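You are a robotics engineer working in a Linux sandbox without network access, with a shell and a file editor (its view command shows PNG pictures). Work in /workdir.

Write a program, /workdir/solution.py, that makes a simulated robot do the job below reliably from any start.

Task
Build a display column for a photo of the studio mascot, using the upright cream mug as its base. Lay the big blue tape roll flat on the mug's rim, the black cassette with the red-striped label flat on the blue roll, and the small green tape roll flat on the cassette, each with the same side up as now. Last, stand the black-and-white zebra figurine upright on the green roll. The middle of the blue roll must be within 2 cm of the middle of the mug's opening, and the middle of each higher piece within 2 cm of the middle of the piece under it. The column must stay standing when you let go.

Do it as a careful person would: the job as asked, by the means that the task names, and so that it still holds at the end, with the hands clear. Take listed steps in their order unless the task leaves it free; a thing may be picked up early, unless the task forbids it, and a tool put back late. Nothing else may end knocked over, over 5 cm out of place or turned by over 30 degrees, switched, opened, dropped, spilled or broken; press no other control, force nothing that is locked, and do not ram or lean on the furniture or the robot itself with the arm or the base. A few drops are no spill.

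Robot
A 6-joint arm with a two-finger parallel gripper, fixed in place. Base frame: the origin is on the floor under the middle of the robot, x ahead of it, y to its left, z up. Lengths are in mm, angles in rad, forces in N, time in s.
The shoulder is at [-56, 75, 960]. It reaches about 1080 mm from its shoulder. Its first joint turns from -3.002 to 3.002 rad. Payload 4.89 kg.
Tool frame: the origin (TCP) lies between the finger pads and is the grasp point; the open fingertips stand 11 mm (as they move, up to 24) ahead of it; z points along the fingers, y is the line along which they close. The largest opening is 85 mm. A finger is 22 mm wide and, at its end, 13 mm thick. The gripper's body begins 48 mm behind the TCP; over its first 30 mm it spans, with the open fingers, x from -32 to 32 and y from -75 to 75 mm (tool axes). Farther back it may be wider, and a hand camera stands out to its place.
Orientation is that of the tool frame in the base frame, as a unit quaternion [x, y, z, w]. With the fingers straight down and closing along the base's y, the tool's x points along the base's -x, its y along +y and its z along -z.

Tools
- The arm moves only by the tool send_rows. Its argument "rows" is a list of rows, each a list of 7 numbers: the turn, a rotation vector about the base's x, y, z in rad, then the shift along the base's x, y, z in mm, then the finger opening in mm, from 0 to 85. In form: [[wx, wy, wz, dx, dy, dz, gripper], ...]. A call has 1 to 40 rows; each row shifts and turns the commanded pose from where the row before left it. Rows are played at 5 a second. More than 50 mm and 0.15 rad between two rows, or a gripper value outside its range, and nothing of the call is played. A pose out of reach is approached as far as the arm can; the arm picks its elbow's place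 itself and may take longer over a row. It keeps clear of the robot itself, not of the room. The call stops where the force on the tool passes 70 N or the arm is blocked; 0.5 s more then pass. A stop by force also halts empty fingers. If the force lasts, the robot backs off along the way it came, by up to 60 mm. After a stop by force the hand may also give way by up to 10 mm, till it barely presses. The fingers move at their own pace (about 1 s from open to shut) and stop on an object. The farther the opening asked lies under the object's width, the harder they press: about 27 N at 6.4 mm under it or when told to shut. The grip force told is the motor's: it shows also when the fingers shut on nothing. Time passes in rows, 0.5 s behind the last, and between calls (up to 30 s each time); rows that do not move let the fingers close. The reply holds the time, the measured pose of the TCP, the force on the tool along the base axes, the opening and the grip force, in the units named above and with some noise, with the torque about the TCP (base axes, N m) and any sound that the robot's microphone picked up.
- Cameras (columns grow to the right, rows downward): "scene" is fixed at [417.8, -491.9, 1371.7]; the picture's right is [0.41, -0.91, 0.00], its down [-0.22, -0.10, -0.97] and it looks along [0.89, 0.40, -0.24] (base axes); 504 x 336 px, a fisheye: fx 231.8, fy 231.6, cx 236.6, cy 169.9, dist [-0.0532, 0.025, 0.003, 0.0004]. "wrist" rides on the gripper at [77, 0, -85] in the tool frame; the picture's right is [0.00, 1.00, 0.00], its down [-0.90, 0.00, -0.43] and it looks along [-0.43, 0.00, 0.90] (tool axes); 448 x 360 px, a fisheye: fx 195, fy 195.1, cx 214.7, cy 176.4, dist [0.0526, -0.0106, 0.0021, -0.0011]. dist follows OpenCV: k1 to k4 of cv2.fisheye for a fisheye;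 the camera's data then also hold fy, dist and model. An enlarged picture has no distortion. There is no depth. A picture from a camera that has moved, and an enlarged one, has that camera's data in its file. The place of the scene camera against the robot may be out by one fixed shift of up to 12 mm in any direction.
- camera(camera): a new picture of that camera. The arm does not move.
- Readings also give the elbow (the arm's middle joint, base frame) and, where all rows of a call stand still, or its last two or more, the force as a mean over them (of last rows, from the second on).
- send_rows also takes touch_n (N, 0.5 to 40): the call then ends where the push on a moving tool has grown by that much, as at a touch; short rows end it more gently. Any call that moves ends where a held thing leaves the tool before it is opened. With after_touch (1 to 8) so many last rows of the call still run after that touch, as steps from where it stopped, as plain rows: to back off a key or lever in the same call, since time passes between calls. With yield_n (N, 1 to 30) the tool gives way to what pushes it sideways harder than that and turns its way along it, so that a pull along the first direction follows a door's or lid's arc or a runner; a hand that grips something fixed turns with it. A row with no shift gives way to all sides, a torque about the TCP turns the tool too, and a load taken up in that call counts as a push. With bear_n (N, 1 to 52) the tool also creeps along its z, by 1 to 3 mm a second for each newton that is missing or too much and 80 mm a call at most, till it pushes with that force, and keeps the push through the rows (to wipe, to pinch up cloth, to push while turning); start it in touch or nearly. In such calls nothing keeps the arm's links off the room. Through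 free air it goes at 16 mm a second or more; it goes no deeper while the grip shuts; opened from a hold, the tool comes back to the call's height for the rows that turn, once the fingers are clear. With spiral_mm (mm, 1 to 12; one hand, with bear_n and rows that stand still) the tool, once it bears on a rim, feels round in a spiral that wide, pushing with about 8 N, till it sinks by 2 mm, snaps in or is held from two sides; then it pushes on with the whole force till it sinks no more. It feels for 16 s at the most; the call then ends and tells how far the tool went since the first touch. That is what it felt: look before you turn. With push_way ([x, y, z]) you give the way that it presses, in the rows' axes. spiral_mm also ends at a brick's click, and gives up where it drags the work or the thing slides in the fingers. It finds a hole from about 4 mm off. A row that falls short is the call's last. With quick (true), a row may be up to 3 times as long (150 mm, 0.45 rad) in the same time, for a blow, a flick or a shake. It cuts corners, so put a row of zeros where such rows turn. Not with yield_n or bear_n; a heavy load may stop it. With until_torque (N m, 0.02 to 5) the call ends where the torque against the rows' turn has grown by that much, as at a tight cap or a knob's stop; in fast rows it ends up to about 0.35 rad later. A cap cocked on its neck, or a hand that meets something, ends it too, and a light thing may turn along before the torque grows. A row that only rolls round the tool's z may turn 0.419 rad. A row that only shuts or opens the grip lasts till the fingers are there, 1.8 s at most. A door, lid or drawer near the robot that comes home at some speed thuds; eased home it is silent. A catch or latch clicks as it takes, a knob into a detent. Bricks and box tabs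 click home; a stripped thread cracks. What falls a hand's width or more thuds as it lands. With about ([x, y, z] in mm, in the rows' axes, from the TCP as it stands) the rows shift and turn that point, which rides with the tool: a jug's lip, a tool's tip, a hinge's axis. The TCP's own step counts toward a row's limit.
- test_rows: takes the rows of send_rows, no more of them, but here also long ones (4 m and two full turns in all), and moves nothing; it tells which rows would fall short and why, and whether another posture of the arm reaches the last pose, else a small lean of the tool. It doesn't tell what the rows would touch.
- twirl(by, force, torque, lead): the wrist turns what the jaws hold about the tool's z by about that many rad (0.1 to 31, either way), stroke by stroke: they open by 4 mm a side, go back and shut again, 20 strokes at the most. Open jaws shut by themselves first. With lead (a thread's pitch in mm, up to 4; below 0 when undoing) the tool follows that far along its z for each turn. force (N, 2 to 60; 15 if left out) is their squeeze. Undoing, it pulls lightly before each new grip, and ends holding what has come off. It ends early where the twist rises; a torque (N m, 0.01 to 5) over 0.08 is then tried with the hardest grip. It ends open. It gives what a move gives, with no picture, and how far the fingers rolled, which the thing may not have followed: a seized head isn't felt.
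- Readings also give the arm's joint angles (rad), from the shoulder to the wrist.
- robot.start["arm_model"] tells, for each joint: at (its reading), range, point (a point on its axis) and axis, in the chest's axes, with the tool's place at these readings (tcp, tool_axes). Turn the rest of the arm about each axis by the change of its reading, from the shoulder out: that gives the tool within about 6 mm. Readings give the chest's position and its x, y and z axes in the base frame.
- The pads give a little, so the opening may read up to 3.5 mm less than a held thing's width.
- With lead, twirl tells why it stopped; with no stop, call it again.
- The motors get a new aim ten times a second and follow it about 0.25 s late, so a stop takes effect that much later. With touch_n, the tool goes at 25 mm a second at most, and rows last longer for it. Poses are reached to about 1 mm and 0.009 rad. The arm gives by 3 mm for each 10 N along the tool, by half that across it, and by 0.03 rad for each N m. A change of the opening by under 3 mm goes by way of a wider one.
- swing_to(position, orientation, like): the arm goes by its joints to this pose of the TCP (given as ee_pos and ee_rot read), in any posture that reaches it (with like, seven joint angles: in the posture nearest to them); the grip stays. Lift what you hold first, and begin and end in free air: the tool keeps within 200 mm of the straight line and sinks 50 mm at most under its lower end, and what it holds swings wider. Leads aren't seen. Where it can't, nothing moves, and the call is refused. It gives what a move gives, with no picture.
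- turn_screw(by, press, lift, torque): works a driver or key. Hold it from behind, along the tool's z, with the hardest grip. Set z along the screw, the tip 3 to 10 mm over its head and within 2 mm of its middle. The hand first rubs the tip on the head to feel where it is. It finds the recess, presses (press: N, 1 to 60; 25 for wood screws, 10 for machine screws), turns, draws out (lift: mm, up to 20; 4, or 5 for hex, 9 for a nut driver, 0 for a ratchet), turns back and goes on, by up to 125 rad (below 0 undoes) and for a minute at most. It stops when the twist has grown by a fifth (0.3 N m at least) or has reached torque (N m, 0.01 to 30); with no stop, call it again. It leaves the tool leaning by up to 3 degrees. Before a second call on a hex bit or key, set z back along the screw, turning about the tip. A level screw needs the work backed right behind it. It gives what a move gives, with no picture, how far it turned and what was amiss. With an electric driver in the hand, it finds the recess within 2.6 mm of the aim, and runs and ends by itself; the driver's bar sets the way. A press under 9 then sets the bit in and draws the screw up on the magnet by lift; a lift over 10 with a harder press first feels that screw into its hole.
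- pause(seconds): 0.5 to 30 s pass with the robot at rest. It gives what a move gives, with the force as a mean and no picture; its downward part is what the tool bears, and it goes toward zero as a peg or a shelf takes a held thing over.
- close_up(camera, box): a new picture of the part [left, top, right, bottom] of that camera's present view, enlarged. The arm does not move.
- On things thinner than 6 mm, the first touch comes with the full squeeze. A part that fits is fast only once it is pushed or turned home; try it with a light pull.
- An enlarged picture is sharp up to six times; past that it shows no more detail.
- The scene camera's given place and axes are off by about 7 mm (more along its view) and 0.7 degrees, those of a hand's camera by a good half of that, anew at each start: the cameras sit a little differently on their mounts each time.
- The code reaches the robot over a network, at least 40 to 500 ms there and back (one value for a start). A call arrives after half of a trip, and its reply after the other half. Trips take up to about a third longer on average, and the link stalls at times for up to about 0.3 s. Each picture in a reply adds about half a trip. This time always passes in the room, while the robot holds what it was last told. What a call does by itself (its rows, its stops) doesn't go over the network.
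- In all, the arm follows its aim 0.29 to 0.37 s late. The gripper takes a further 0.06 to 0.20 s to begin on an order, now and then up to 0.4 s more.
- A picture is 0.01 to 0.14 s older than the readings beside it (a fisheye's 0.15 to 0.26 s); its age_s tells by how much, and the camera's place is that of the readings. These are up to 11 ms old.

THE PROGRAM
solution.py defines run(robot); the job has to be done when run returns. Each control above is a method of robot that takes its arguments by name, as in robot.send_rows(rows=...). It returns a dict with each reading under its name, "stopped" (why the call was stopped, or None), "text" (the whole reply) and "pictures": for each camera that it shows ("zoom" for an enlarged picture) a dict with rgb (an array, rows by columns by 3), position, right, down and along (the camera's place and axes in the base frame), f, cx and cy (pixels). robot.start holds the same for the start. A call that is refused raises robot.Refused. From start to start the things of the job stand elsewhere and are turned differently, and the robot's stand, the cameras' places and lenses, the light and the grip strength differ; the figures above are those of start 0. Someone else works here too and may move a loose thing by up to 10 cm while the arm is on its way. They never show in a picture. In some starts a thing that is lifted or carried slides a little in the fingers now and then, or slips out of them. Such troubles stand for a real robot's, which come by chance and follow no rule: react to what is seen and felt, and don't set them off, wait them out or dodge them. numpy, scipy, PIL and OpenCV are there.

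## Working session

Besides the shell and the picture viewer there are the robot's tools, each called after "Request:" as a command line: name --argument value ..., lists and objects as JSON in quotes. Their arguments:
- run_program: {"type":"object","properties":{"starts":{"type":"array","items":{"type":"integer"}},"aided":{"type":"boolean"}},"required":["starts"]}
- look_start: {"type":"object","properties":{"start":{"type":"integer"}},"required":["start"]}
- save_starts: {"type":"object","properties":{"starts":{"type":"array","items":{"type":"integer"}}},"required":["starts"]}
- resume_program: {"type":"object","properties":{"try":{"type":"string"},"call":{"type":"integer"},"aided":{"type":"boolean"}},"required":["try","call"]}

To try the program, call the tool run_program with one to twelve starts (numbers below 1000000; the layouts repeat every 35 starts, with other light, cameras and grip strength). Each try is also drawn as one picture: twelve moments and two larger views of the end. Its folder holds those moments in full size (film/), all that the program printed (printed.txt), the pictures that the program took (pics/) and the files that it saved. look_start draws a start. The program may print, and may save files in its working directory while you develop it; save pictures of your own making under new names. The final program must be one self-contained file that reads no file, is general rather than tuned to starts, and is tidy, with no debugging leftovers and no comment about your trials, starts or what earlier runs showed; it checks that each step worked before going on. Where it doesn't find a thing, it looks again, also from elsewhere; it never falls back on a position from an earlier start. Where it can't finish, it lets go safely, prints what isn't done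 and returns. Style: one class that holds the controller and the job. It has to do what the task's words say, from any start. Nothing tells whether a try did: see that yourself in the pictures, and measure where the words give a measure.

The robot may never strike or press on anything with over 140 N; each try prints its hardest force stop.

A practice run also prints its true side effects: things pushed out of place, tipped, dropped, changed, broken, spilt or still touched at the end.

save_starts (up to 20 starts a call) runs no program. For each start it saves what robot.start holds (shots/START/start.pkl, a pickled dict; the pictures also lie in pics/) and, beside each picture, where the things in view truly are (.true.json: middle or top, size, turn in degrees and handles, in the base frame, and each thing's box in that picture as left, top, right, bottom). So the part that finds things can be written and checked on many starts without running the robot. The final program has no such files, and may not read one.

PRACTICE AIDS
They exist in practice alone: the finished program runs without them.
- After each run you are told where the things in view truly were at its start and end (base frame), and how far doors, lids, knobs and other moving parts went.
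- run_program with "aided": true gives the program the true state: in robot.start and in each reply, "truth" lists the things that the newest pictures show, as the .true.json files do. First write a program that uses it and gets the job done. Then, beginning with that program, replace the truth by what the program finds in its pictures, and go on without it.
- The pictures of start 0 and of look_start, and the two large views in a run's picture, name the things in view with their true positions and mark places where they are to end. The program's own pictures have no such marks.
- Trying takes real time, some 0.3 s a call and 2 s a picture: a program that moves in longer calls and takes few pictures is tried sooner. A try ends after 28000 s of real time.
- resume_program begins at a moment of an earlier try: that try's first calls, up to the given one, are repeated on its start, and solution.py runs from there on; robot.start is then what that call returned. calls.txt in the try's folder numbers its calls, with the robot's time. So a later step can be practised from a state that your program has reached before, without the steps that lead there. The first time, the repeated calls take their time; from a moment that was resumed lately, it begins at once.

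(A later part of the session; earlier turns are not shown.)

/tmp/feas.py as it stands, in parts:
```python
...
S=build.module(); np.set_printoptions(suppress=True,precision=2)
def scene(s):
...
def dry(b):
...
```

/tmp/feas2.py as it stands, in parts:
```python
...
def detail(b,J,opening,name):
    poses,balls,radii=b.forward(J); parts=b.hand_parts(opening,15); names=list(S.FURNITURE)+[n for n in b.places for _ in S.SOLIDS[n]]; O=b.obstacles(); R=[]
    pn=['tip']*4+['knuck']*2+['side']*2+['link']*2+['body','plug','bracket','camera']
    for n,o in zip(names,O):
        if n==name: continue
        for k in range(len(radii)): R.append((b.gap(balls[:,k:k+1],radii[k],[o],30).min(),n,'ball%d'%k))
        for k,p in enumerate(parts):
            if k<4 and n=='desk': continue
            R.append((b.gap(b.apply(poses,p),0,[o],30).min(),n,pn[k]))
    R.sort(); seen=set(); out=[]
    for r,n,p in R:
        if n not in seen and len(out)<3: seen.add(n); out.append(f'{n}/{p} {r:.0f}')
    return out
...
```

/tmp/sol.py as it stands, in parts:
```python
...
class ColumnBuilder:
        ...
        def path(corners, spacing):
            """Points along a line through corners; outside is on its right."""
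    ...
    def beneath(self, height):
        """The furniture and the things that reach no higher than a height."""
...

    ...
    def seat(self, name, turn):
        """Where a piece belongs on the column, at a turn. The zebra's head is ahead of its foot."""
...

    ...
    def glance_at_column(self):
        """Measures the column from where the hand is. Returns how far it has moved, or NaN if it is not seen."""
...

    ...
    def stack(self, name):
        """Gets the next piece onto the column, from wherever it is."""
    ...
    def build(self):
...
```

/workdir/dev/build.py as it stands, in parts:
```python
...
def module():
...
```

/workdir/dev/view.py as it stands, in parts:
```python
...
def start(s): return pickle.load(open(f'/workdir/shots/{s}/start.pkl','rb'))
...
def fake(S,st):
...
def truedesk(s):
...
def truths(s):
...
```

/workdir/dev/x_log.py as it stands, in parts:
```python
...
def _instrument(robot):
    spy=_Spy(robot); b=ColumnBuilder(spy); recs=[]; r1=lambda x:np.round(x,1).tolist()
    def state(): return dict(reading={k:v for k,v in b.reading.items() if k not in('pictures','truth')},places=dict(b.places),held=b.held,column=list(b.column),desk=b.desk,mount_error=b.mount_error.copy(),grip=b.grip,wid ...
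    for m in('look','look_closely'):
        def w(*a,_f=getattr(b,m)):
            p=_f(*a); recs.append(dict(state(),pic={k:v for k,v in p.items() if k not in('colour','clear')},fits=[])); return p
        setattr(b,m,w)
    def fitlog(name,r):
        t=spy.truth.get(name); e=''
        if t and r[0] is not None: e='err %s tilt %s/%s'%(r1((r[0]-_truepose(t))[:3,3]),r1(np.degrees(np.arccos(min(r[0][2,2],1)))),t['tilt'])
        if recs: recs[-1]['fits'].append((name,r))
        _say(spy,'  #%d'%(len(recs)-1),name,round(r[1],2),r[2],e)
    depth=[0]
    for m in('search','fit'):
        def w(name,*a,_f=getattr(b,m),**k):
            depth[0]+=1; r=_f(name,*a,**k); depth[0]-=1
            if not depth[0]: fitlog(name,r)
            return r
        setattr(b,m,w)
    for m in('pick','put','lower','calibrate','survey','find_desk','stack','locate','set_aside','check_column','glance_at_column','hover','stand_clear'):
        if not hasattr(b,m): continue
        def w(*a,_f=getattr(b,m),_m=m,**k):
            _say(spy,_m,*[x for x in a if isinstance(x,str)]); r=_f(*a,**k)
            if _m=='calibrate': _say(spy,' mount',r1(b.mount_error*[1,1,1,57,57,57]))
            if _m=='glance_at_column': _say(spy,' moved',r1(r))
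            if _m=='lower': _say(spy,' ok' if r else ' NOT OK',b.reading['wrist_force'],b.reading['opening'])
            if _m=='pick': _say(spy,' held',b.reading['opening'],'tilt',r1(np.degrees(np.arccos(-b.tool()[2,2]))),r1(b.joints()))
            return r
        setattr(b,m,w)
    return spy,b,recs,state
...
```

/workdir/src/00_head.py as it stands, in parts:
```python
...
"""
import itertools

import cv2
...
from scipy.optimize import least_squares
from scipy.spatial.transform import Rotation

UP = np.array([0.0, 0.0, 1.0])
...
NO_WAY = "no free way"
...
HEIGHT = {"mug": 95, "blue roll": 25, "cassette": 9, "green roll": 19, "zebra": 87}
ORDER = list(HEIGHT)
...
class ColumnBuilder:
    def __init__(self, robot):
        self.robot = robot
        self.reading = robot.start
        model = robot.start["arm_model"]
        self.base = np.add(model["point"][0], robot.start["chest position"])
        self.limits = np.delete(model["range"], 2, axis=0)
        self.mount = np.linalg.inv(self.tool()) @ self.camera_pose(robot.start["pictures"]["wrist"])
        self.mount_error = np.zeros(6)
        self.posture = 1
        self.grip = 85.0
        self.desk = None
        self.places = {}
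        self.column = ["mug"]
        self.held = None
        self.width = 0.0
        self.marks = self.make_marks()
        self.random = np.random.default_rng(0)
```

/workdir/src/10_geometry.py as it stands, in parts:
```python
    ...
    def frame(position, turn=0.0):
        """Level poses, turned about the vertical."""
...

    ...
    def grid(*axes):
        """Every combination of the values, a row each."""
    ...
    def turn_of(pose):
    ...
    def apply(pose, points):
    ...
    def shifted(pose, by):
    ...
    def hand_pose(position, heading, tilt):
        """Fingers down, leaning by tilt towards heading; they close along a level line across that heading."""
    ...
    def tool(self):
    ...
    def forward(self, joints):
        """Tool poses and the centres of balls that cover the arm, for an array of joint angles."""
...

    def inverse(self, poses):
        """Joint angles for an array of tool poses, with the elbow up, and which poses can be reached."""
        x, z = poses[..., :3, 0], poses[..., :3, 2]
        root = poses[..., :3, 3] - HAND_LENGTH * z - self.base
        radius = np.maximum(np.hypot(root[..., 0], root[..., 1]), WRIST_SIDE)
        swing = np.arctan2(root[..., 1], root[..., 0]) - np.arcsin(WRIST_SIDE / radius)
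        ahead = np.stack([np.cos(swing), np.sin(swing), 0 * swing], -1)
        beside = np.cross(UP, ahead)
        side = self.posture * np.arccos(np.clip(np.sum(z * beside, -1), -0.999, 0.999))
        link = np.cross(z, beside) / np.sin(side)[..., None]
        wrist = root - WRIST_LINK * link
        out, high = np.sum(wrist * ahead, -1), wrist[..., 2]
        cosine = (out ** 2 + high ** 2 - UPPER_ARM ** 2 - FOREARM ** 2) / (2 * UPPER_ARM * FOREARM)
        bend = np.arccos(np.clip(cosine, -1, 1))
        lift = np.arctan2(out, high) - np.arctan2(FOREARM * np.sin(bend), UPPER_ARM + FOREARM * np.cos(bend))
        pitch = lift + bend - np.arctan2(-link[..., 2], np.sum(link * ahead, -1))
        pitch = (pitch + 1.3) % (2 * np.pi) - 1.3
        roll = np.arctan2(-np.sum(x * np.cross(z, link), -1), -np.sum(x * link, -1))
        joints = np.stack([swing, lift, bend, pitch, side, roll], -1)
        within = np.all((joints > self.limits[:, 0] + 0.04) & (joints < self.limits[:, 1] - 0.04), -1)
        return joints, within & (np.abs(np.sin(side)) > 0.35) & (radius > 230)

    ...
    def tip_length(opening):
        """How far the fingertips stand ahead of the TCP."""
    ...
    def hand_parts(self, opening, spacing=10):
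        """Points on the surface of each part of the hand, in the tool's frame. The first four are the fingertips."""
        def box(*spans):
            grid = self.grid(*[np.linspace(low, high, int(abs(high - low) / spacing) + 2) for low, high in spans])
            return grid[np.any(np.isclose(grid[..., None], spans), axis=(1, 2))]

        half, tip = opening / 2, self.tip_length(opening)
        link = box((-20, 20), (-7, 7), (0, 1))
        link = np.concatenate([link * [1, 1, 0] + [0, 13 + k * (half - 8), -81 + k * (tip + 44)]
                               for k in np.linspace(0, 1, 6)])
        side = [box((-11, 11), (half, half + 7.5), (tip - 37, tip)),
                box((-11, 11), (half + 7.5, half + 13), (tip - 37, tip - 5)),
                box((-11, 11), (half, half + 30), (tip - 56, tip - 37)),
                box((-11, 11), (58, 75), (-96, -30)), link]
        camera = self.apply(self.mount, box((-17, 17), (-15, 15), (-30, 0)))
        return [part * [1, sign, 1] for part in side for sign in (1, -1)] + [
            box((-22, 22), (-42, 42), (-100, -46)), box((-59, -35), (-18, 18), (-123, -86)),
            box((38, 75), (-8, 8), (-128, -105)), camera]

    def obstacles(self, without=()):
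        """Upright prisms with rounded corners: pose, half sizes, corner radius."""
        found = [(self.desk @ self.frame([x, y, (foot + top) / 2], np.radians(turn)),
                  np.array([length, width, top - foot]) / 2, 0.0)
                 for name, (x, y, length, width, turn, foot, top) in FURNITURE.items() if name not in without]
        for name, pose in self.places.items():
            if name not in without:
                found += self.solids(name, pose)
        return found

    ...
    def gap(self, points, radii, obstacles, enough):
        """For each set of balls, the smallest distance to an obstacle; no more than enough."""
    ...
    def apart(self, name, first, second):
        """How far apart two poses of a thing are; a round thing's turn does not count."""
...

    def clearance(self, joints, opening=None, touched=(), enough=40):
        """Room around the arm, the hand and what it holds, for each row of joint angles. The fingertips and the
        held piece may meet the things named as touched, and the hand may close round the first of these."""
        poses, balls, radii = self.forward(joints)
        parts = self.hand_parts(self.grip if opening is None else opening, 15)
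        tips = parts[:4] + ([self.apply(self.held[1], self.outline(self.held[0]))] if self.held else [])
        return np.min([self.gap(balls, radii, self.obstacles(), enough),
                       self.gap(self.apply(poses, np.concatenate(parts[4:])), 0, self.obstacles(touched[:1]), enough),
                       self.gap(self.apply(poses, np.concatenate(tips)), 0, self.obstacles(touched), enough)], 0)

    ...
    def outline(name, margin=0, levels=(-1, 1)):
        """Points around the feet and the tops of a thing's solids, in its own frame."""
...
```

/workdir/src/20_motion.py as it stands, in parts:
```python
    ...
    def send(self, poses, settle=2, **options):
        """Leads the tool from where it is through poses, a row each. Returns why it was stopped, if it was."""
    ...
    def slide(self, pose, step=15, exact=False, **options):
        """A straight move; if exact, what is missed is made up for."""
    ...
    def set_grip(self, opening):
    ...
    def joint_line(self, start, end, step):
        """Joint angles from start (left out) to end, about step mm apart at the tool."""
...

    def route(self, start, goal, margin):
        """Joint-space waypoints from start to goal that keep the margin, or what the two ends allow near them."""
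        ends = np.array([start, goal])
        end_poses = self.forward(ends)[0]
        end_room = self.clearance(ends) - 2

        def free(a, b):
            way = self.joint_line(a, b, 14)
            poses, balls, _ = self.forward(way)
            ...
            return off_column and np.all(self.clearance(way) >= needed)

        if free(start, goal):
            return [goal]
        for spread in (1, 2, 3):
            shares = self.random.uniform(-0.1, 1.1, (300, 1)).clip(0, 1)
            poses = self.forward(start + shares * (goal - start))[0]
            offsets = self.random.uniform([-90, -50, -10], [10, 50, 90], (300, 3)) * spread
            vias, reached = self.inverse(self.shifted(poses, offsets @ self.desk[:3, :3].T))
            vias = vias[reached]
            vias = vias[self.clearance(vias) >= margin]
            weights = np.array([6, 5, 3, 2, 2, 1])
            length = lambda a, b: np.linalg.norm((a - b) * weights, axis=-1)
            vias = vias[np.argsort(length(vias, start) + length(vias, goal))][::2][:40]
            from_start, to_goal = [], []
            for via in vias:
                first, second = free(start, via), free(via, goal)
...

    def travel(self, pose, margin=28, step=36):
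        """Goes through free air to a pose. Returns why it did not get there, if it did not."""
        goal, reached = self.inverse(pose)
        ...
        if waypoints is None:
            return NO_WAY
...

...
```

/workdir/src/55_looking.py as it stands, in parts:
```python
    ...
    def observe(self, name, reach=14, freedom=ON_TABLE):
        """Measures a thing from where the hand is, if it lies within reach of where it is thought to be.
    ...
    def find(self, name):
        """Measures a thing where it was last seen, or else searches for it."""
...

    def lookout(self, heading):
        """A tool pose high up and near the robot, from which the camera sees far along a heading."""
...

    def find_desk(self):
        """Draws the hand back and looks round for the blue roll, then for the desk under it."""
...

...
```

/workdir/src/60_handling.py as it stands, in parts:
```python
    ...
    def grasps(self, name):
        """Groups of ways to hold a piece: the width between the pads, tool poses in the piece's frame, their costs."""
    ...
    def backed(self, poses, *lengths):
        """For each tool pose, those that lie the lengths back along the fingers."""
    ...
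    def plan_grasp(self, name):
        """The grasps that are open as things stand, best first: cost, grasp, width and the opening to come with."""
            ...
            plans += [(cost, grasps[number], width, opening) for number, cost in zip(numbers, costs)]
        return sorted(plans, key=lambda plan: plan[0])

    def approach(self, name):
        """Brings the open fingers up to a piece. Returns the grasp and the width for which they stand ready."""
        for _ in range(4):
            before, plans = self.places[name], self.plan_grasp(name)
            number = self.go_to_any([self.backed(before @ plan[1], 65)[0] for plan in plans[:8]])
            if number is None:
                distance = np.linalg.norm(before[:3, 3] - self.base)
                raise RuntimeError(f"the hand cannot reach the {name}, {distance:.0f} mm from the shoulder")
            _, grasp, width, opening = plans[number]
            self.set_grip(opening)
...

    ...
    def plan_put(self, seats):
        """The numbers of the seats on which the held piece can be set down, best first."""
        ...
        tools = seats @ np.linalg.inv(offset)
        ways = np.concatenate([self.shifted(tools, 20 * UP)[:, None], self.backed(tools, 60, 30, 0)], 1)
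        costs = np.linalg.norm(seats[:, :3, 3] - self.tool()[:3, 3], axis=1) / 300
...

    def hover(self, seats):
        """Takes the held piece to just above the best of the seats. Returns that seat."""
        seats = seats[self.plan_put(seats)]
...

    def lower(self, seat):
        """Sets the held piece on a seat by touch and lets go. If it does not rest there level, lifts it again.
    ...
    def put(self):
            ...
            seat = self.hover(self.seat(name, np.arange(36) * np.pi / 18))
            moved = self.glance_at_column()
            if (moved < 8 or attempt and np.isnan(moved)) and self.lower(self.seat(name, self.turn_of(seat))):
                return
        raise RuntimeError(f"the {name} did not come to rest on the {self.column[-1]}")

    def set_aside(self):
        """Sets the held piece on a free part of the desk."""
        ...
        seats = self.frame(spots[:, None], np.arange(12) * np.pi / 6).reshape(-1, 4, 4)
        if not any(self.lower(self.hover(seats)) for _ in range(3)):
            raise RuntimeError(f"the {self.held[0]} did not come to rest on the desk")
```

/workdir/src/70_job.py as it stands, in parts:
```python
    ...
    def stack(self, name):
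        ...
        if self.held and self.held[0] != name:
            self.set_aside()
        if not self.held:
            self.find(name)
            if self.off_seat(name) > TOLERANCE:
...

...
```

```bash
cd /workdir; python3 - <<'E'
p='src/10_geometry.py'
s=open(p).read()
a=s.index('        half, tip = opening / 2'); b=s.index('    def obstacles')
s=s[:a]+'''        def link(thickness, start, end):
            section = box((-thickness, thickness), (-7, 7), (-7, 7))
            return np.concatenate([section + [0, *joint] for joint in np.linspace(start, end, 5)])

        half, tip = opening / 2, self.tip_length(opening)
        crank = 0.68 - 0.8 * opening / 85
        knee = (30.6 + 31.7 * np.cos(crank), -90 + 31.7 * np.sin(crank))
        side = [box((-11, 11), (half, half + 7.5), (tip - 37, tip)),
                box((-11, 11), (half + 7.5, half + 13), (tip - 37, tip - 5)),
                box((-14, 14), (half, half + 30), (tip - 56, tip - 39)),
                link(11, knee, (half + 25.5, tip - 57)), link(20, (13, -81), (half + 5, tip - 44))]
        camera = self.apply(self.mount, box((-17, 17), (-15, 15), (-30, 0)))
        return [part * [1, sign, 1] for part in side for sign in (1, -1)] + [
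            box((-22, 22), (-42, 42), (-100, -46)), box((-32, 32), (-38, 38), (-110, -68)),
            box((-59, -35), (-18, 18), (-123, -86)), box((38, 75), (-8, 8), (-128, -105)), camera]

'''+s[b:]
open(p,'w').write(s)
E
sed -i "s/\['body','plug'/['body','body2','plug'/" /tmp/feas2.py
cat > /tmp/feas4.py <<'E'
import sys; sys.path.insert(0,'/tmp')
from feas2 import *
def best3(b,name='green roll'):
    heading,tilt,spin=b.grid(b.turn_of(b.desk)+np.radians(np.arange(-70,71,10)),np.radians(np.arange(28,69,4)),np.radians(np.arange(-180,180,22.5))).T
    fw=np.stack([np.cos(heading),np.sin(heading),0*tilt],-1)
    G=b.hand_pose(0*S.UP,heading,tilt)@b.frame(0*S.UP,spin)
    tips=b.apply(G,np.concatenate(b.hand_parts(0)[:4])); low=tips[...,2].min(1)
    mid=b.apply(G,[[0,0,b.tip_length(0)-4]])[:,0]; mid[:,2]=low
    G=b.shifted(G,b.places[name][:3,3]+12*S.UP-mid)
    ways=np.stack([b.shifted(G,-fw*70+20*S.UP),b.shifted(G,-fw*35+15*S.UP),b.shifted(G,-fw*10+11*S.UP),G,b.shifted(G,-fw*50)],1)
    J,ok=b.inverse(ways); n=np.flatnonzero(ok.all(1))
    if not len(n): return 'unreach'
    room=np.min([b.clearance(J[n,k],0,(name,*b.beneath(800))) for k in range(5)],0); i=n[room.argmax()]; g=np.linalg.inv(b.desk)@G[i]
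    return f'room {room.max():.0f} n{(room>4).sum()} t{np.degrees(tilt[i]):.0f} h{np.degrees(np.arctan2(g[1,2],g[0,2])):.0f} spin{np.degrees(spin[i]):.0f} {detail(b,J[i],0,name)}'
for s in (0,4,5,9,12,17,19,21,23,25,27,30,33,34,1,2,6,13):
    b=scene(s); print(s,(np.linalg.inv(b.desk)@b.places['green roll'])[:2,3].round())
    for n in('blue roll','cassette'): b.places[n]=b.seat(n,0.)
    for b.posture in(1,-1): print('  ',b.posture,best3(b))
E
python3 /tmp/feas4.py
```

```text
0 [ 370. -285.]
   1 room 12 n17 t60 h-20 spin-68 ['desk/ball24 12', 'shelf/side 13', 'blue roll/ball0 30']
   -1 room 14 n105 t60 h-10 spin-68 ['desk/side 14', 'shelf/side 14', 'blue roll/ball0 30']
4 [ 319. -175.]
   1 room 15 n54 t48 h10 spin-45 ['recorder/side 15', 'shelf/side 18', 'mug/ball20 22']
   -1 room 19 n284 t52 h20 spin-45 ['shelf/side 19', 'desk/knuck 22', 'blue roll/ball0 30']
5 [ 262. -248.]
   1 room 21 n384 t48 h-20 spin-90 ['mug/tip 21', 'desk/knuck 22', 'blue roll/ball0 30']
   -1 room 16 n60 t60 h-10 spin-135 ['mug/knuck 16', 'desk/knuck 17', 'blue roll/camera 25']
9 [ 332. -283.]
   1 room 17 n80 t56 h-30 spin-68 ['desk/knuck 17', 'shelf/side 18', 'recorder/body2 24']
   -1 room 18 n152 t56 h30 spin135 ['blue roll/ball30 18', 'shelf/side 19', 'desk/knuck 19']
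12 [ 351. -292.]
   1 room 2 n0 t48 h-30 spin-112 ['cassette/ball16 2', 'shelf/ball34 3', 'blue roll/ball16 11']
   -1 room 13 n14 t64 h10 spin135 ['shelf/camera 13', 'desk/knuck 14', 'mug/plug 26']
17 [ 353. -296.]
   1 room 9 n14 t60 h-30 spin-135 ['desk/ball24 9', 'shelf/camera 12', 'mug/ball20 14']
   -1 room 15 n161 t56 h-10 spin45 ['shelf/plug 15', 'desk/camera 18', 'blue roll/ball0 30']
19 [ 380. -349.]
   1 room 3 n0 t60 h-40 spin-90 ['shelf/ball33 3', 'desk/ball24 4', 'blue roll/ball0 30']
   -1 room 11 n77 t60 h-30 spin-90 ['desk/side 11', 'shelf/ball34 11', 'blue roll/ball0 30']
21 [ 392. -322.]
   1 room 0 n0 t56 h-20 spin-90 ['shelf/ball34 0', 'mug/ball20 7', 'desk/ball24 15']
   -1 room 11 n43 t60 h0 spin-90 ['desk/side 11', 'shelf/side 13', 'mug/camera 29']
23 [ 361. -215.]
   1 room -7 n0 t44 h-20 spin-90 ['cassette/ball20 -7', 'shelf/ball34 -6', 'blue roll/ball20 -5']
   -1 room 14 n29 t60 h10 spin112 ['desk/side 14', 'shelf/side 14', 'mug/plug 15']
25 [ 360. -230.]
   1 room 14 n22 t56 h0 spin-90 ['shelf/side 14', 'desk/ball24 15', 'blue roll/ball0 30']
   -1 room 14 n124 t64 h40 spin135 ['desk/knuck 14', 'shelf/camera 14', 'blue roll/ball0 30']
27 [ 395. -382.]
   1 room 2 n0 t60 h-30 spin-112 ['shelf/ball33 2', 'desk/ball24 2', 'mug/ball20 11']
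   -1 room 11 n26 t60 h0 spin90 ['desk/side 11', 'shelf/side 13', 'interface/plug 14']
30 [ 364. -405.]
   1 room 8 n4 t64 h-50 spin-135 ['shelf/ball33 8', 'interface/ball20 13', 'desk/knuck 14']
   -1 room 14 n61 t60 h-10 spin-112 ['desk/side 14', 'shelf/side 14', 'cassette/camera 19']
33 [ 304. -196.]
   1 room 16 n132 t40 h0 spin-45 ['recorder/side 16', 'shelf/plug 18', 'cassette/ball20 30']
   -1 room 25 n520 t48 h10 spin-45 ['desk/knuck 25', 'shelf/side 29', 'blue roll/ball0 30']
34 [ 324. -380.]
   1 room 12 n33 t60 h-60 spin-135 ['shelf/ball33 12', 'recorder/ball31 16', 'desk/knuck 17']
   -1 room 22 n256 t52 h-10 spin45 ['shelf/side 22', 'desk/knuck 22', 'mug/side 27']
1 [ 342. -245.]
   1 room 18 n218 t56 h20 spin-45 ['desk/camera 18', 'shelf/side 19', 'blue roll/ball0 30']
   -1 room 18 n209 t56 h0 spin-45 ['desk/camera 18', 'shelf/plug 20', 'blue roll/ball0 30']
2 [ 352. -314.]
   1 room 15 n129 t56 h10 spin-45 ['shelf/plug 15', 'desk/camera 17', 'mug/ball20 19']
   -1 room 15 n209 t56 h-10 spin45 ['shelf/plug 15', 'desk/camera 17', 'blue roll/ball0 30']
6 [ 347. -178.]
   1 room 18 n105 t56 h10 spin-45 ['desk/camera 18', 'shelf/plug 19', 'recorder/side 23']
   -1 room 18 n90 t56 h10 spin-45 ['desk/camera 18', 'shelf/plug 19', 'recorder/side 23']
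13 [ 352. -132.]
   1 room 14 n29 t64 h40 spin135 ['desk/knuck 14', 'recorder/camera 19', 'shelf/camera 20']
   -1 room 13 n11 t60 h30 spin135 ['recorder/body 13', 'shelf/camera 13', 'desk/knuck 17']
```

```bash
cd /workdir; python3 - <<'E'
def sub(p,a,b,n=1):
    s=open(p).read(); assert a in s,(p,a); open(p,'w').write(s.replace(a,b) if n==0 else s.replace(a,b,n))
sub('src/00_head.py','''        self.posture = 1
''','')
p='src/10_geometry.py'
sub(p,'self.posture * np','posture * np')
sub(p,'''    def inverse(self, poses):
        """Joint angles for an array of tool poses, with the elbow up, and which poses can be reached."""''','''    def inverse(self, poses, posture=1):
        """Joint angles for an array of tool poses, and which poses can be reached. The elbow is up.
        In posture -1 the wrist is flipped, so that it lies above a leaning hand."""''')
sub(p,'''    def clearance(self, joints, opening=None, touched=(), enough=40):''','''    def clearance(self, joints, opening=None, touched=(), enough=40, laden=True):''')
sub(p,'''self.outline(self.held[0]))] if self.held else [])''','''self.outline(self.held[0]))] if self.held and laden else [])''')
p='src/20_motion.py'
sub(p,'''self.inverse(self.shifted(poses, offsets @ self.desk[:3, :3].T))''','''self.inverse(self.shifted(poses, offsets @ self.desk[:3, :3].T), np.sign(goal[4]))''')
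s=open(p).read()
a=s.index('    def travel(')
s=s[:a]+'''    def lookout(self, heading, posture=1):
        """A tool pose high up and near the robot, from which the camera sees far along a heading."""
        pose = self.hand_pose(self.base + [390 * np.cos(heading), 390 * np.sin(heading), 340], heading, 0.3)
        return pose @ self.frame(0 * UP, np.pi * (posture < 0))

    def travel(self, pose, posture=1):
        """Goes through free air to a pose. Returns why it did not get there, if it did not."""
        if np.sign(self.joints()[4]) != posture:
            stopped = self.flip_wrist(posture)
            if stopped:
                return stopped
        goal, reached = self.inverse(pose, posture)
        waypoints = self.route(self.joints(), goal, 28) if reached else None
        if waypoints is None:
            return NO_WAY
        waypoints = [self.joints(), *waypoints]
        way = np.concatenate([self.joint_line(a, b, 36) for a, b in zip(waypoints, waypoints[1:])])
        return self.send(self.forward(way)[0], settle=3)

    def flip_wrist(self, posture):
        """Takes the wrist into its other posture, high above the desk. Returns why it did not, if it did not."""
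        for heading in self.turn_of(self.desk) + np.array([0, -0.4, 0.4, -0.8]):
            ends = [self.inverse(self.lookout(heading, sign), sign)[0] for sign in (-posture, posture)]
            way = self.joint_line(*ends, 36)
            if self.clearance(way, enough=100).min() > 80:
                before, after = way[way[:, 4] * posture < -0.3], way[way[:, 4] * posture > 0.3]
                return (self.travel(self.lookout(heading, -posture), -posture) or self.send(self.forward(before)[0])
                        or self.swing(after[0]) or self.send(self.forward(after[1:])[0]))
        return NO_WAY

    def swing(self, joints):
        pose = self.forward(joints)[0]
        self.reading = self.robot.swing_to(position=pose[:3, 3].tolist(), like=np.insert(joints, 2, 0).tolist(),
                                           orientation=Rotation.from_matrix(pose[:3, :3]).as_quat().tolist())
        return self.reading["stopped"]

    def rank(self, ways, costs, opening=None, touched=(), least=4, posture=1):
        """Sorts ways (rows of tool poses) by their cost, the room along them and the arm's travel to them.
        Returns the numbers and the costs of those that can be reached with the least room.
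        A held piece is taken to stay in the hand for the first two poses of a way."""
        joints, reached = self.inverse(ways, posture)
        numbers = np.flatnonzero(reached.all(1))
        room = np.full(len(ways), 35.0)
        for k in reversed(range(ways.shape[1])):
            if len(numbers):
                here = self.clearance(joints[numbers, k], opening, touched, 35, laden=k < 2)
                room[numbers] = np.minimum(room[numbers], here)
                numbers = numbers[room[numbers] >= least]
        first = joints[numbers, 0]
        costs = (costs[numbers] + 20 / room[numbers] + 0.12 * np.linalg.norm(first - self.joints(), axis=1)
                 + 0.15 * np.maximum(np.abs(first[:, 5]) - 1.6, 0) + np.maximum(0.6 - first[:, 2], 0))
        return numbers[costs.argsort()], np.sort(costs)

    def go_to_any(self, poses, posture=1):
        """Goes to the first of the poses to which there is a way, and returns its number."""
        for number, pose in enumerate(poses[:8]):
            stopped = self.travel(pose, posture)
            if not stopped:
                return number
            if stopped != NO_WAY:
                raise InterruptedError(f"the arm was stopped on its way: {stopped}")
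        return None
'''
open(p,'w').write(s)
p='src/55_looking.py'
s=open(p).read(); a=s.index('    def lookout('); b=s.index('    def find_desk'); open(p,'w').write(s[:a]+s[b:])
p='src/60_handling.py'
sub(p,'self.backed(tools, 60, 30, 0)], 1)','self.backed(tools, 0, 30, 60)], 1)')
sub(p,'''    def approach(self, name):''','''    def clearings(self, name):
        """Shifts that take a piece along the desk to where there is room to grip it, best first."""
        middle = self.places[name][:3, 3] + 10 * UP
        radius = np.linalg.norm(self.outline(name)[:, :2], axis=1).max()
        spots = self.apply(self.desk, self.grid(np.arange(70, 280, 25), np.arange(-600, -60, 25), [middle[2]]))
        others = self.obstacles((name, "desk"))
        paths = middle + np.linspace(0, 1, 20)[:, None] * (spots - middle)[:, None]
        free = self.gap(paths, 0, others, 100) > min(radius + 8, self.gap(paths[:1, :1], 0, others, 100)[0] - 1)
        room = self.gap(spots[:, None] + np.outer((0, 80, 160), UP), 0, others, radius + 50)
        costs = 0.12 * np.linalg.norm(spots - middle, axis=1) - room
        return (spots - middle)[free][costs[free].argsort()]

    def plan_pull(self, name):
        """Ways for the shut fingertips to hook into a roll and draw it out, best first, and the wrist's posture."""
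        headings = self.turn_of(self.desk) + np.radians(np.arange(-70, 71, 10))
        heading, tilt, spin = self.grid(headings, np.radians(np.arange(28, 69, 4)), np.arange(16) * np.pi / 8).T
        hooks = self.hand_pose(0 * UP, heading, tilt) @ self.frame(0 * UP, spin)
        tips = self.apply(hooks, [[0, 0, self.tip_length(0) - 4]])[:, 0]
        tips[:, 2] = self.apply(hooks, np.concatenate(self.hand_parts(0)[:4]))[..., 2].min(1)
        hooks = self.shifted(hooks, self.places[name][:3, 3] + (HEIGHT[name] - 7) * UP - tips)
        back = -self.frame(0 * UP, heading)[:, :3, 0]
        entry = [(70 * back + 20 * UP), (35 * back + 15 * UP), (6 * back + 12 * UP), 0 * UP]
        for shift, (least, posture) in itertools.product(self.clearings(name)[:16:3], ((10, 1), (6, -1), (4, 1))):
            steps = entry + [shift / 3, shift * 2 / 3, shift, shift + 25 * UP]
            ways = np.stack([self.shifted(hooks, step) for step in steps], 1)
            numbers = self.rank(ways, 0.5 * tilt, 0, (name, "desk"), least, posture)[0]
            if len(numbers):
                return ways[numbers], posture
        return np.zeros((0, 1, 4, 4)), 1

    def pull_out(self, name):
        """Draws a roll out of a place where it cannot be gripped."""
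        before = self.places[name]
        ways, posture = self.plan_pull(name)
        self.set_grip(0)
        number = self.go_to_any(ways[:, 0], posture)
        if number is None:
            raise RuntimeError(f"there is no room to get at the {name}")
        if not self.observe(name) or self.apart(name, before, self.places[name]) > 8:
            raise InterruptedError(f"the {name} was not where it had been seen")
        way = self.shifted(ways[number], (self.places[name] - before)[:3, 3])
        for count, pose in enumerate(way[1:], 1):
            stopped = self.slide(pose, step=4, touch_n=8 if count > 3 else 4)
            if stopped:
                for back in way[count - 1::-1] if count < 4 else [self.shifted(self.tool(), 12 * UP)]:
                    self.slide(back, step=4, touch_n=8)
                raise InterruptedError(f"the hand met something while it drew out the {name}")
        self.places[name] = self.shifted(self.places[name], (way[-2] - way[3])[:3, 3] * 0.95)
        self.set_grip(85)

    def approach(self, name):''')
sub(p,'''            before, plans = self.places[name], self.plan_grasp(name)
''','''            before, plans = self.places[name], self.plan_grasp(name)
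            if name.endswith("roll") and (not plans or plans[0][0] > 4):
                self.pull_out(name)
                self.find(name)
                before, plans = self.places[name], self.plan_grasp(name)
''')
sub('dev/x_log.py',"'hover',","'hover','pull_out','flip_wrist',")
E
cat > /tmp/feas.py <<'E'
import sys,time; sys.path.insert(0,'/workdir/dev')
from view import *; import build
S=build.module(); np.set_printoptions(suppress=True,precision=2)
def scene(s):
    b=fake(S,start(s)); b.desk=truedesk(s); T=truths(s); T['zebra']=b.desk@b.frame([328,-1077,1013],np.radians(68))
    T.setdefault('green roll',b.desk@b.frame([350,-250,800])); b.places=T; return b
def dry(b):
    out=[]
    for n in S.ORDER[1:]:
        b.held=None; P=b.plan_grasp(n)
        if n.endswith('roll') and (not P or P[0][0]>4):
            W,po=b.plan_pull(n)
            if len(W):
                w=W[0]; J=b.inverse(w,po)[0]; r=b.clearance(J,0,(n,'desk')).min(); b.grip=0
                rt=b.route(b.inverse(b.lookout(b.turn_of(b.desk),po),po)[0],J[0],28); b.grip=85
                b.places[n]=b.shifted(b.places[n],(w[-2]-w[3])[:3,3]*.95); P=b.plan_grasp(n)
                out.append(f'PULL p{po} room{r:.0f} to {(np.linalg.inv(b.desk)@b.places[n])[:2,3].round()} route {rt and len(rt)}')
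            else: out.append('NOPULL')
        if not P: out.append(f'{n[:4]} NOGRASP'); 
        else:
            c,g,w,o=P[0]; b.held=(n,np.linalg.inv(g)); b.width=w; pl=b.places.pop(n)
            k=b.plan_put(b.seat(n,np.arange(36)*np.pi/18))
            out.append(f'{n[:4]} c{c:.1f} t{np.degrees(np.arccos(-g[2,2])):.0f} put{len(k)}'+(f' d{b.tip_length(44)+(g[:3,3]-[0,0,16])@g[:3,2]:.0f}' if w==44 else ''))
        b.places[n]=b.seat(n,0.); b.column.append(n)
    return out
if __name__=='__main__':
    for s in range(35): t=time.time(); print(s,*dry(scene(s)),round(time.time()-t,1),sep=' | ')
E
python3 /tmp/feas.py
```

```text
0 | blue c1.9 t0 put34 | cass c2.2 t0 put35 | PULL p1 room10 to [ 204. -276.] route None | gree c2.0 t0 put35 | zebr c5.1 t65 put28 d12 | 10.6
1 | blue c2.0 t0 put35 | cass c2.1 t0 put34 | PULL p1 room18 to [ 202. -250.] route 2 | gree c2.1 t0 put34 | zebr NOGRASP | 8.7
2 | blue c1.9 t0 put34 | cass c2.0 t0 put35 | PULL p1 room13 to [ 203. -277.] route 2 | gree c2.0 t0 put35 | zebr NOGRASP | 7.8
3 | blue c2.0 t0 put34 | cass c2.0 t0 put35 | gree c2.6 t23 put34 | zebr c2.3 t0 put35 | 1.8
4 | blue c2.0 t0 put34 | cass c3.8 t17 put35 | PULL p1 room11 to [ 201. -223.] route 2 | gree c2.1 t0 put35 | zebr c5.1 t65 put23 d12 | 7.8
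5 | blue c2.0 t0 put20 | cass c2.0 t0 put0 | PULL p1 room20 to [ 175. -226.] route 2 | gree c2.3 t6 put0 | zebr c2.2 t0 put35 | 9.3
6 | blue c1.9 t0 put35 | cass c3.9 t17 put34 | PULL p1 room15 to [ 203. -223.] route 2 | gree c2.0 t0 put34 | zebr NOGRASP | 6.3
7 | blue c2.0 t0 put35 | cass c2.0 t0 put34 | gree c2.7 t0 put34 | zebr c5.0 t65 put26 d12 | 1.9
8 | blue c2.0 t0 put35 | cass c2.3 t0 put34 | PULL p-1 room13 to [ 203. -250.] route None | gree c2.1 t0 put34 | zebr NOGRASP | 9.2
9 | blue c2.0 t0 put34 | cass c2.1 t0 put35 | PULL p1 room15 to [ 202. -275.] route None | gree c2.1 t0 put35 | zebr c5.1 t65 put28 d12 | 8.3
10 | blue c2.1 t0 put35 | cass c2.1 t0 put34 | gree c3.3 t40 put34 | zebr c2.1 t0 put34 | 1.8
11 | blue c1.9 t0 put35 | cass c2.0 t0 put34 | gree c2.9 t29 put34 | zebr c2.1 t0 put34 | 2.0
12 | blue c2.0 t0 put35 | cass c2.0 t0 put34 | PULL p-1 room10 to [ 203. -276.] route None | gree c2.2 t0 put34 | zebr c5.1 t65 put24 d12 | 7.6
13 | blue c1.9 t0 put34 | cass c2.1 t0 put35 | PULL p1 room14 to [ 203. -220.] route 2 | gree c2.0 t6 put35 | zebr NOGRASP | 7.1
14 | blue c2.0 t0 put35 | cass c2.0 t0 put34 | gree c2.1 t0 put34 | zebr c2.2 t0 put34 | 2.3
15 | blue c2.0 t0 put35 | cass c2.1 t0 put35 | PULL p1 room24 to [ 201. -275.] route 2 | gree c2.1 t0 put35 | zebr c5.0 t65 put23 d12 | 8.7
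16 | blue c2.0 t0 put35 | cass c2.0 t0 put34 | gree c2.6 t23 put34 | zebr c3.7 t9 put34 | 2.2
17 | blue c2.0 t0 put35 | cass c1.9 t0 put35 | PULL p-1 room13 to [ 203. -276.] route None | gree c2.1 t6 put35 | zebr c5.1 t65 put24 d12 | 9.1
18 | blue c2.0 t0 put35 | cass c2.0 t0 put35 | PULL p1 room24 to [ 200. -280.] route 2 | gree c2.1 t0 put35 | zebr c5.1 t65 put25 d12 | 7.1
19 | blue c1.9 t0 put34 | cass c2.0 t0 put35 | PULL p-1 room11 to [ 204. -279.] route None | gree c2.1 t6 put35 | zebr c6.2 t72 put21 d12 | 10.3
20 | blue c2.0 t0 put34 | cass c2.1 t0 put35 | gree c2.0 t0 put35 | zebr c2.2 t0 put35 | 2.1
21 | blue c1.9 t0 put35 | cass c2.4 t0 put34 | PULL p-1 room10 to [ 205. -277.] route None | gree c2.1 t6 put34 | zebr NOGRASP | 12.1
22 | blue c1.9 t0 put35 | cass c2.7 t0 put34 | PULL p1 room12 to [ 204. -275.] route None | gree c2.1 t0 put34 | zebr NOGRASP | 10.2
23 | blue c1.9 t0 put19 | cass c2.0 t0 put0 | PULL p-1 room12 to [ 203. -224.] route None | gree c2.1 t0 put9 | zebr c5.0 t65 put14 d12 | 10.4
24 | blue c1.9 t0 put34 | cass c2.1 t0 put34 | gree c2.4 t11 put34 | zebr c2.9 t26 put34 | 1.9
25 | blue c1.9 t0 put34 | cass c1.9 t0 put35 | PULL p1 room13 to [ 203. -225.] route 2 | gree c2.1 t6 put35 | zebr c5.0 t65 put26 d12 | 9.2
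26 | blue c2.0 t0 put34 | cass c2.1 t0 put35 | gree c2.7 t17 put35 | zebr c2.0 t0 put35 | 2.0
27 | blue c1.9 t0 put34 | cass c2.1 t0 put35 | PULL p-1 room10 to [ 205. -280.] route None | gree c2.1 t6 put35 | zebr c5.0 t65 put29 d12 | 10.0
28 | blue c1.9 t0 put34 | cass c3.3 t0 put35 | gree c2.7 t11 put35 | zebr c2.1 t0 put35 | 1.9
29 | blue c2.0 t0 put35 | cass c2.0 t0 put34 | PULL p1 room18 to [ 202. -276.] route 2 | gree c2.0 t0 put34 | zebr NOGRASP | 12.3
30 | blue c1.9 t0 put34 | cass c2.0 t0 put35 | PULL p-1 room13 to [ 203. -282.] route None | gree c2.1 t6 put35 | zebr c5.0 t65 put26 d12 | 11.2
31 | blue c2.1 t0 put35 | cass c2.0 t0 put34 | gree c2.8 t29 put34 | zebr c3.7 t9 put34 | 2.0
32 | blue c1.9 t0 put35 | cass c2.1 t0 put34 | gree c3.3 t40 put34 | zebr c2.2 t0 put34 | 2.0
33 | blue c2.0 t0 put34 | cass c2.0 t0 put35 | PULL p1 room17 to [ 200. -224.] route 2 | gree c2.0 t0 put35 | zebr c5.1 t65 put25 d12 | 7.3
34 | blue c2.0 t0 put34 | cass c2.7 t0 put35 | PULL p1 room11 to [ 201. -280.] route None | gree c2.0 t0 put35 | zebr c5.0 t65 put30 d12 | 9.9
```

```bash
cd /workdir; python3 - <<'E'
def sub(p,a,b,n=1):
    s=open(p).read(); assert a in s,(p,a); open(p,'w').write(s.replace(a,b) if n==0 else s.replace(a,b,n))
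p='src/20_motion.py'
s=open(p).read(); a=s.index('    def route('); b=s.index('    def lookout(')
s=s[:a]+'''    def route(self, start, goal, margin=28):
        """Joint-space waypoints from start to goal that keep the margin, or what the two ends allow near them."""
        nodes = np.array([start, goal])
        ends, end_room = self.forward(nodes)[0][:, :3, 3], self.clearance(nodes) - 2

        def roomy(joints):
            places = self.forward(joints)[0][:, :3, 3]
            needed = (end_room + 0.1 * np.linalg.norm(places[:, None] - ends, axis=-1)).min(1)
            off_base = np.linalg.norm((places - self.base)[:, :2], axis=1) > 290
            return off_base & (self.clearance(joints) >= np.minimum(margin, needed))

        @functools.cache
        def free(a, b):
            return roomy(self.joint_line(nodes[a], nodes[b], 12)).all()

        if free(0, 1):
            return [goal]
        shares = self.random.uniform(-0.5, 1.5, (900, 1)).clip(0, 1)
        offsets = self.random.uniform([-1, -0.6, -0.1], [0.1, 0.6, 1], (900, 3)) * self.random.uniform(40, 330, (900, 1))
        poses = self.shifted(self.forward(start + shares * (goal - start))[0], offsets @ self.desk[:3, :3].T)
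        vias, reached = self.inverse(poses, np.sign(goal[4]))
        nodes = np.concatenate([nodes, vias[reached][roomy(vias[reached])]])
        costs = np.sum(((nodes[:, None] - nodes) * [6, 5, 3, 2, 2, 1]) ** 2, -1) + 0.1
        for _ in range(40):
            towards_goal = dijkstra(costs, indices=1, return_predecessors=True)[1]
            path = [0]
            while path[-1] != 1:
                path.append(towards_goal[path[-1]])
            blocked = [step for step in itertools.pairwise(path) if not free(*step)]
            if not blocked:
                short = [0]
                while short[-1] != 1:
                    short.append(next(node for node in reversed(path) if free(short[-1], node)))
                return list(nodes[short[1:]])
            for a, b in blocked:
                costs[a, b] = costs[b, a] = 1e9
        return None

'''+s[b:]
s=s.replace('self.route(self.joints(), goal, 28)','self.route(self.joints(), goal)')
open(p,'w').write(s)
sub('src/00_head.py','import itertools\n','import functools\nimport itertools\n')
sub('src/00_head.py','from scipy.spatial','from scipy.sparse.csgraph import dijkstra\nfrom scipy.spatial')
p='src/60_handling.py'
sub(p,'''        return sorted(plans, key=lambda plan: plan[0])
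''','''        plans.sort(key=lambda plan: plan[0])
        return sorted(self.with_putting(name, plans[:200]), key=lambda plan: plan[0]) if plans else []

    def with_putting(self, name, plans):
        """Adds to the plans' costs how tight it will be to set the piece on the column with their grasps."""
        seats = self.seat(name, np.arange(12) * np.pi / 6)
        tools = (seats @ np.array([plan[1] for plan in plans])[:, None]).reshape(-1, 4, 4)
        numbers, costs = self.rank(self.backed(tools, 0, 60), np.zeros(len(tools)), min(plans[0][2] + 14, 85),
                                   (name, *self.beneath(seats[0, 2, 3])))
        tightness = np.full(len(plans), 6.0)
        np.minimum.at(tightness, numbers // len(seats), costs - costs.min(initial=6))
        return [(cost + more, *rest) for (cost, *rest), more in zip(plans, tightness)]
''')
sub(p,'''        """Takes the held piece to just above the best of the seats. Returns that seat."""''','''        """Takes the held piece to just above the best of the seats. Returns that seat, if there is room at any."""''')
sub(p,'''        if number is None:
            raise RuntimeError(f"there is no room to set the {self.held[0]} down")
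        return seats[number]
''','''        return None if number is None else seats[number]
''')
sub(p,'''            moved = self.glance_at_column()
''','''            if seat is None:
                break
            moved = self.glance_at_column()
''')
sub(p,'''        raise RuntimeError(f"the {name} did not come to rest on the {self.column[-1]}")
''','''        self.set_aside()
        raise InterruptedError(f"held like that, the {name} could not be set on the {self.column[-1]}")
''')
sub(p,'''        if not any(self.lower(self.hover(seats)) for _ in range(3)):
            raise RuntimeError(f"the {self.held[0]} did not come to rest on the desk")
''','''        for _ in range(3):
            seat = self.hover(seats)
            if seat is not None and self.lower(seat):
                return
        raise RuntimeError(f"the {self.held[0]} could not be set down on the desk")
''')
E
python3 /tmp/feas.py
```

```text
0 | blue c1.9 t0 put34 | cass c2.2 t0 put35 | PULL p1 room10 to [ 204. -276.] route 2 | gree c2.0 t0 put35 | zebr c5.6 t65 put29 d12 | 16.0
1 | blue c2.0 t0 put35 | cass c2.1 t0 put34 | PULL p1 room18 to [ 202. -250.] route 3 | gree c2.1 t0 put34 | zebr NOGRASP | 12.0
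2 | blue c1.9 t0 put34 | cass c2.0 t0 put35 | PULL p1 room13 to [ 203. -277.] route 2 | gree c2.0 t0 put35 | zebr NOGRASP | 12.7
3 | blue c2.0 t0 put34 | cass c2.0 t0 put35 | gree c2.6 t23 put34 | zebr c2.3 t0 put35 | 9.3
4 | blue c2.0 t0 put34 | cass c3.8 t17 put35 | PULL p1 room11 to [ 201. -223.] route 2 | gree c2.1 t0 put35 | zebr c5.5 t65 put23 d12 | 11.2
5 | blue c2.1 t0 put20 | cass c3.7 t11 put3 | PULL p1 room20 to [ 175. -226.] route 2 | gree c2.6 t17 put0 | zebr c2.2 t0 put35 | 12.6
6 | blue c1.9 t0 put35 | cass c3.9 t17 put34 | PULL p1 room15 to [ 203. -223.] route 2 | gree c2.0 t0 put34 | zebr NOGRASP | 10.2
7 | blue c2.0 t0 put35 | cass c2.0 t0 put34 | gree c2.7 t0 put34 | zebr c5.5 t65 put26 d12 | 7.5
8 | blue c2.0 t0 put35 | cass c2.3 t0 put34 | PULL p-1 room13 to [ 203. -250.] route None | gree c2.2 t0 put34 | zebr NOGRASP | 11.9
9 | blue c2.0 t0 put34 | cass c2.1 t0 put35 | PULL p1 room15 to [ 202. -275.] route 3 | gree c2.1 t0 put35 | zebr c5.6 t65 put28 d12 | 11.5
10 | blue c2.1 t0 put35 | cass c2.1 t0 put34 | gree c3.5 t40 put34 | zebr c2.1 t0 put34 | 7.2
11 | blue c1.9 t0 put35 | cass c2.0 t0 put34 | gree c2.9 t29 put34 | zebr c2.1 t0 put34 | 9.0
12 | blue c2.0 t0 put35 | cass c2.0 t0 put34 | PULL p-1 room10 to [ 203. -276.] route None | gree c2.2 t6 put34 | zebr c5.5 t65 put23 d12 | 12.1
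13 | blue c2.0 t0 put34 | cass c2.1 t0 put35 | PULL p1 room14 to [ 203. -220.] route 3 | gree c2.0 t6 put35 | zebr NOGRASP | 10.8
14 | blue c2.0 t0 put35 | cass c2.0 t0 put34 | gree c2.1 t0 put34 | zebr c2.2 t0 put34 | 10.6
15 | blue c2.0 t0 put35 | cass c2.1 t0 put35 | PULL p1 room24 to [ 201. -275.] route 2 | gree c2.1 t0 put35 | zebr c5.5 t65 put21 d12 | 12.3
16 | blue c2.0 t0 put35 | cass c2.0 t0 put34 | gree c2.6 t23 put34 | zebr c3.7 t9 put34 | 10.7
17 | blue c2.0 t0 put35 | cass c1.9 t0 put35 | PULL p-1 room13 to [ 203. -276.] route None | gree c2.1 t6 put35 | zebr c5.6 t65 put24 d12 | 18.4
18 | blue c2.0 t0 put35 | cass c2.0 t0 put35 | PULL p1 room24 to [ 200. -280.] route 2 | gree c2.1 t0 put35 | zebr c5.5 t65 put25 d12 | 22.1
19 | blue c1.9 t0 put34 | cass c2.0 t0 put35 | PULL p-1 room11 to [ 204. -279.] route None | gree c2.1 t6 put35 | zebr c6.5 t65 put28 d6 | 25.7
20 | blue c2.0 t0 put34 | cass c2.2 t0 put35 | gree c2.0 t0 put35 | zebr c2.2 t0 put35 | 16.8
21 | blue c1.9 t0 put35 | cass c2.4 t0 put34 | PULL p-1 room10 to [ 205. -277.] route None | gree c2.1 t6 put34 | zebr NOGRASP | 16.6
22 | blue c1.9 t0 put35 | cass c2.7 t0 put34 | PULL p1 room12 to [ 204. -275.] route 3 | gree c2.1 t0 put34 | zebr NOGRASP | 11.6
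23 | blue c2.0 t0 put19 | cass c2.1 t0 put0 | PULL p-1 room12 to [ 203. -224.] route 4 | gree c2.2 t0 put9 | zebr c5.5 t65 put14 d12 | 15.1
24 | blue c1.9 t0 put34 | cass c2.1 t0 put34 | gree c2.5 t11 put34 | zebr c2.9 t26 put34 | 7.6
25 | blue c1.9 t0 put34 | cass c1.9 t0 put35 | PULL p1 room13 to [ 203. -225.] route 3 | gree c2.1 t0 put35 | zebr c5.5 t65 put26 d12 | 12.1
26 | blue c2.0 t0 put34 | cass c2.1 t0 put35 | gree c2.7 t17 put35 | zebr c2.0 t0 put35 | 7.7
27 | blue c1.9 t0 put34 | cass c2.2 t0 put35 | PULL p-1 room10 to [ 205. -280.] route None | gree c2.1 t6 put35 | zebr c5.5 t65 put29 d12 | 14.8
28 | blue c1.9 t0 put34 | cass c3.4 t0 put35 | gree c2.7 t11 put35 | zebr c2.1 t0 put35 | 11.6
29 | blue c2.0 t0 put35 | cass c2.0 t0 put34 | PULL p1 room18 to [ 202. -276.] route 4 | gree c2.0 t0 put34 | zebr NOGRASP | 12.4
30 | blue c1.9 t0 put34 | cass c2.0 t0 put35 | PULL p-1 room13 to [ 203. -282.] route None | gree c2.1 t6 put35 | zebr c5.5 t65 put26 d12 | 14.8
31 | blue c2.1 t0 put35 | cass c2.0 t0 put34 | gree c2.9 t29 put34 | zebr c3.7 t9 put34 | 5.8
32 | blue c2.0 t0 put35 | cass c2.1 t0 put34 | gree c3.4 t40 put34 | zebr c2.2 t0 put34 | 5.7
33 | blue c2.0 t0 put34 | cass c2.1 t0 put35 | PULL p1 room17 to [ 200. -224.] route 2 | gree c2.0 t0 put35 | zebr c5.6 t65 put23 d12 | 11.2
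34 | blue c2.0 t0 put34 | cass c2.8 t0 put35 | PULL p1 room11 to [ 201. -280.] route 3 | gree c2.0 t0 put35 | zebr c5.6 t65 put30 d12 | 15.1
```

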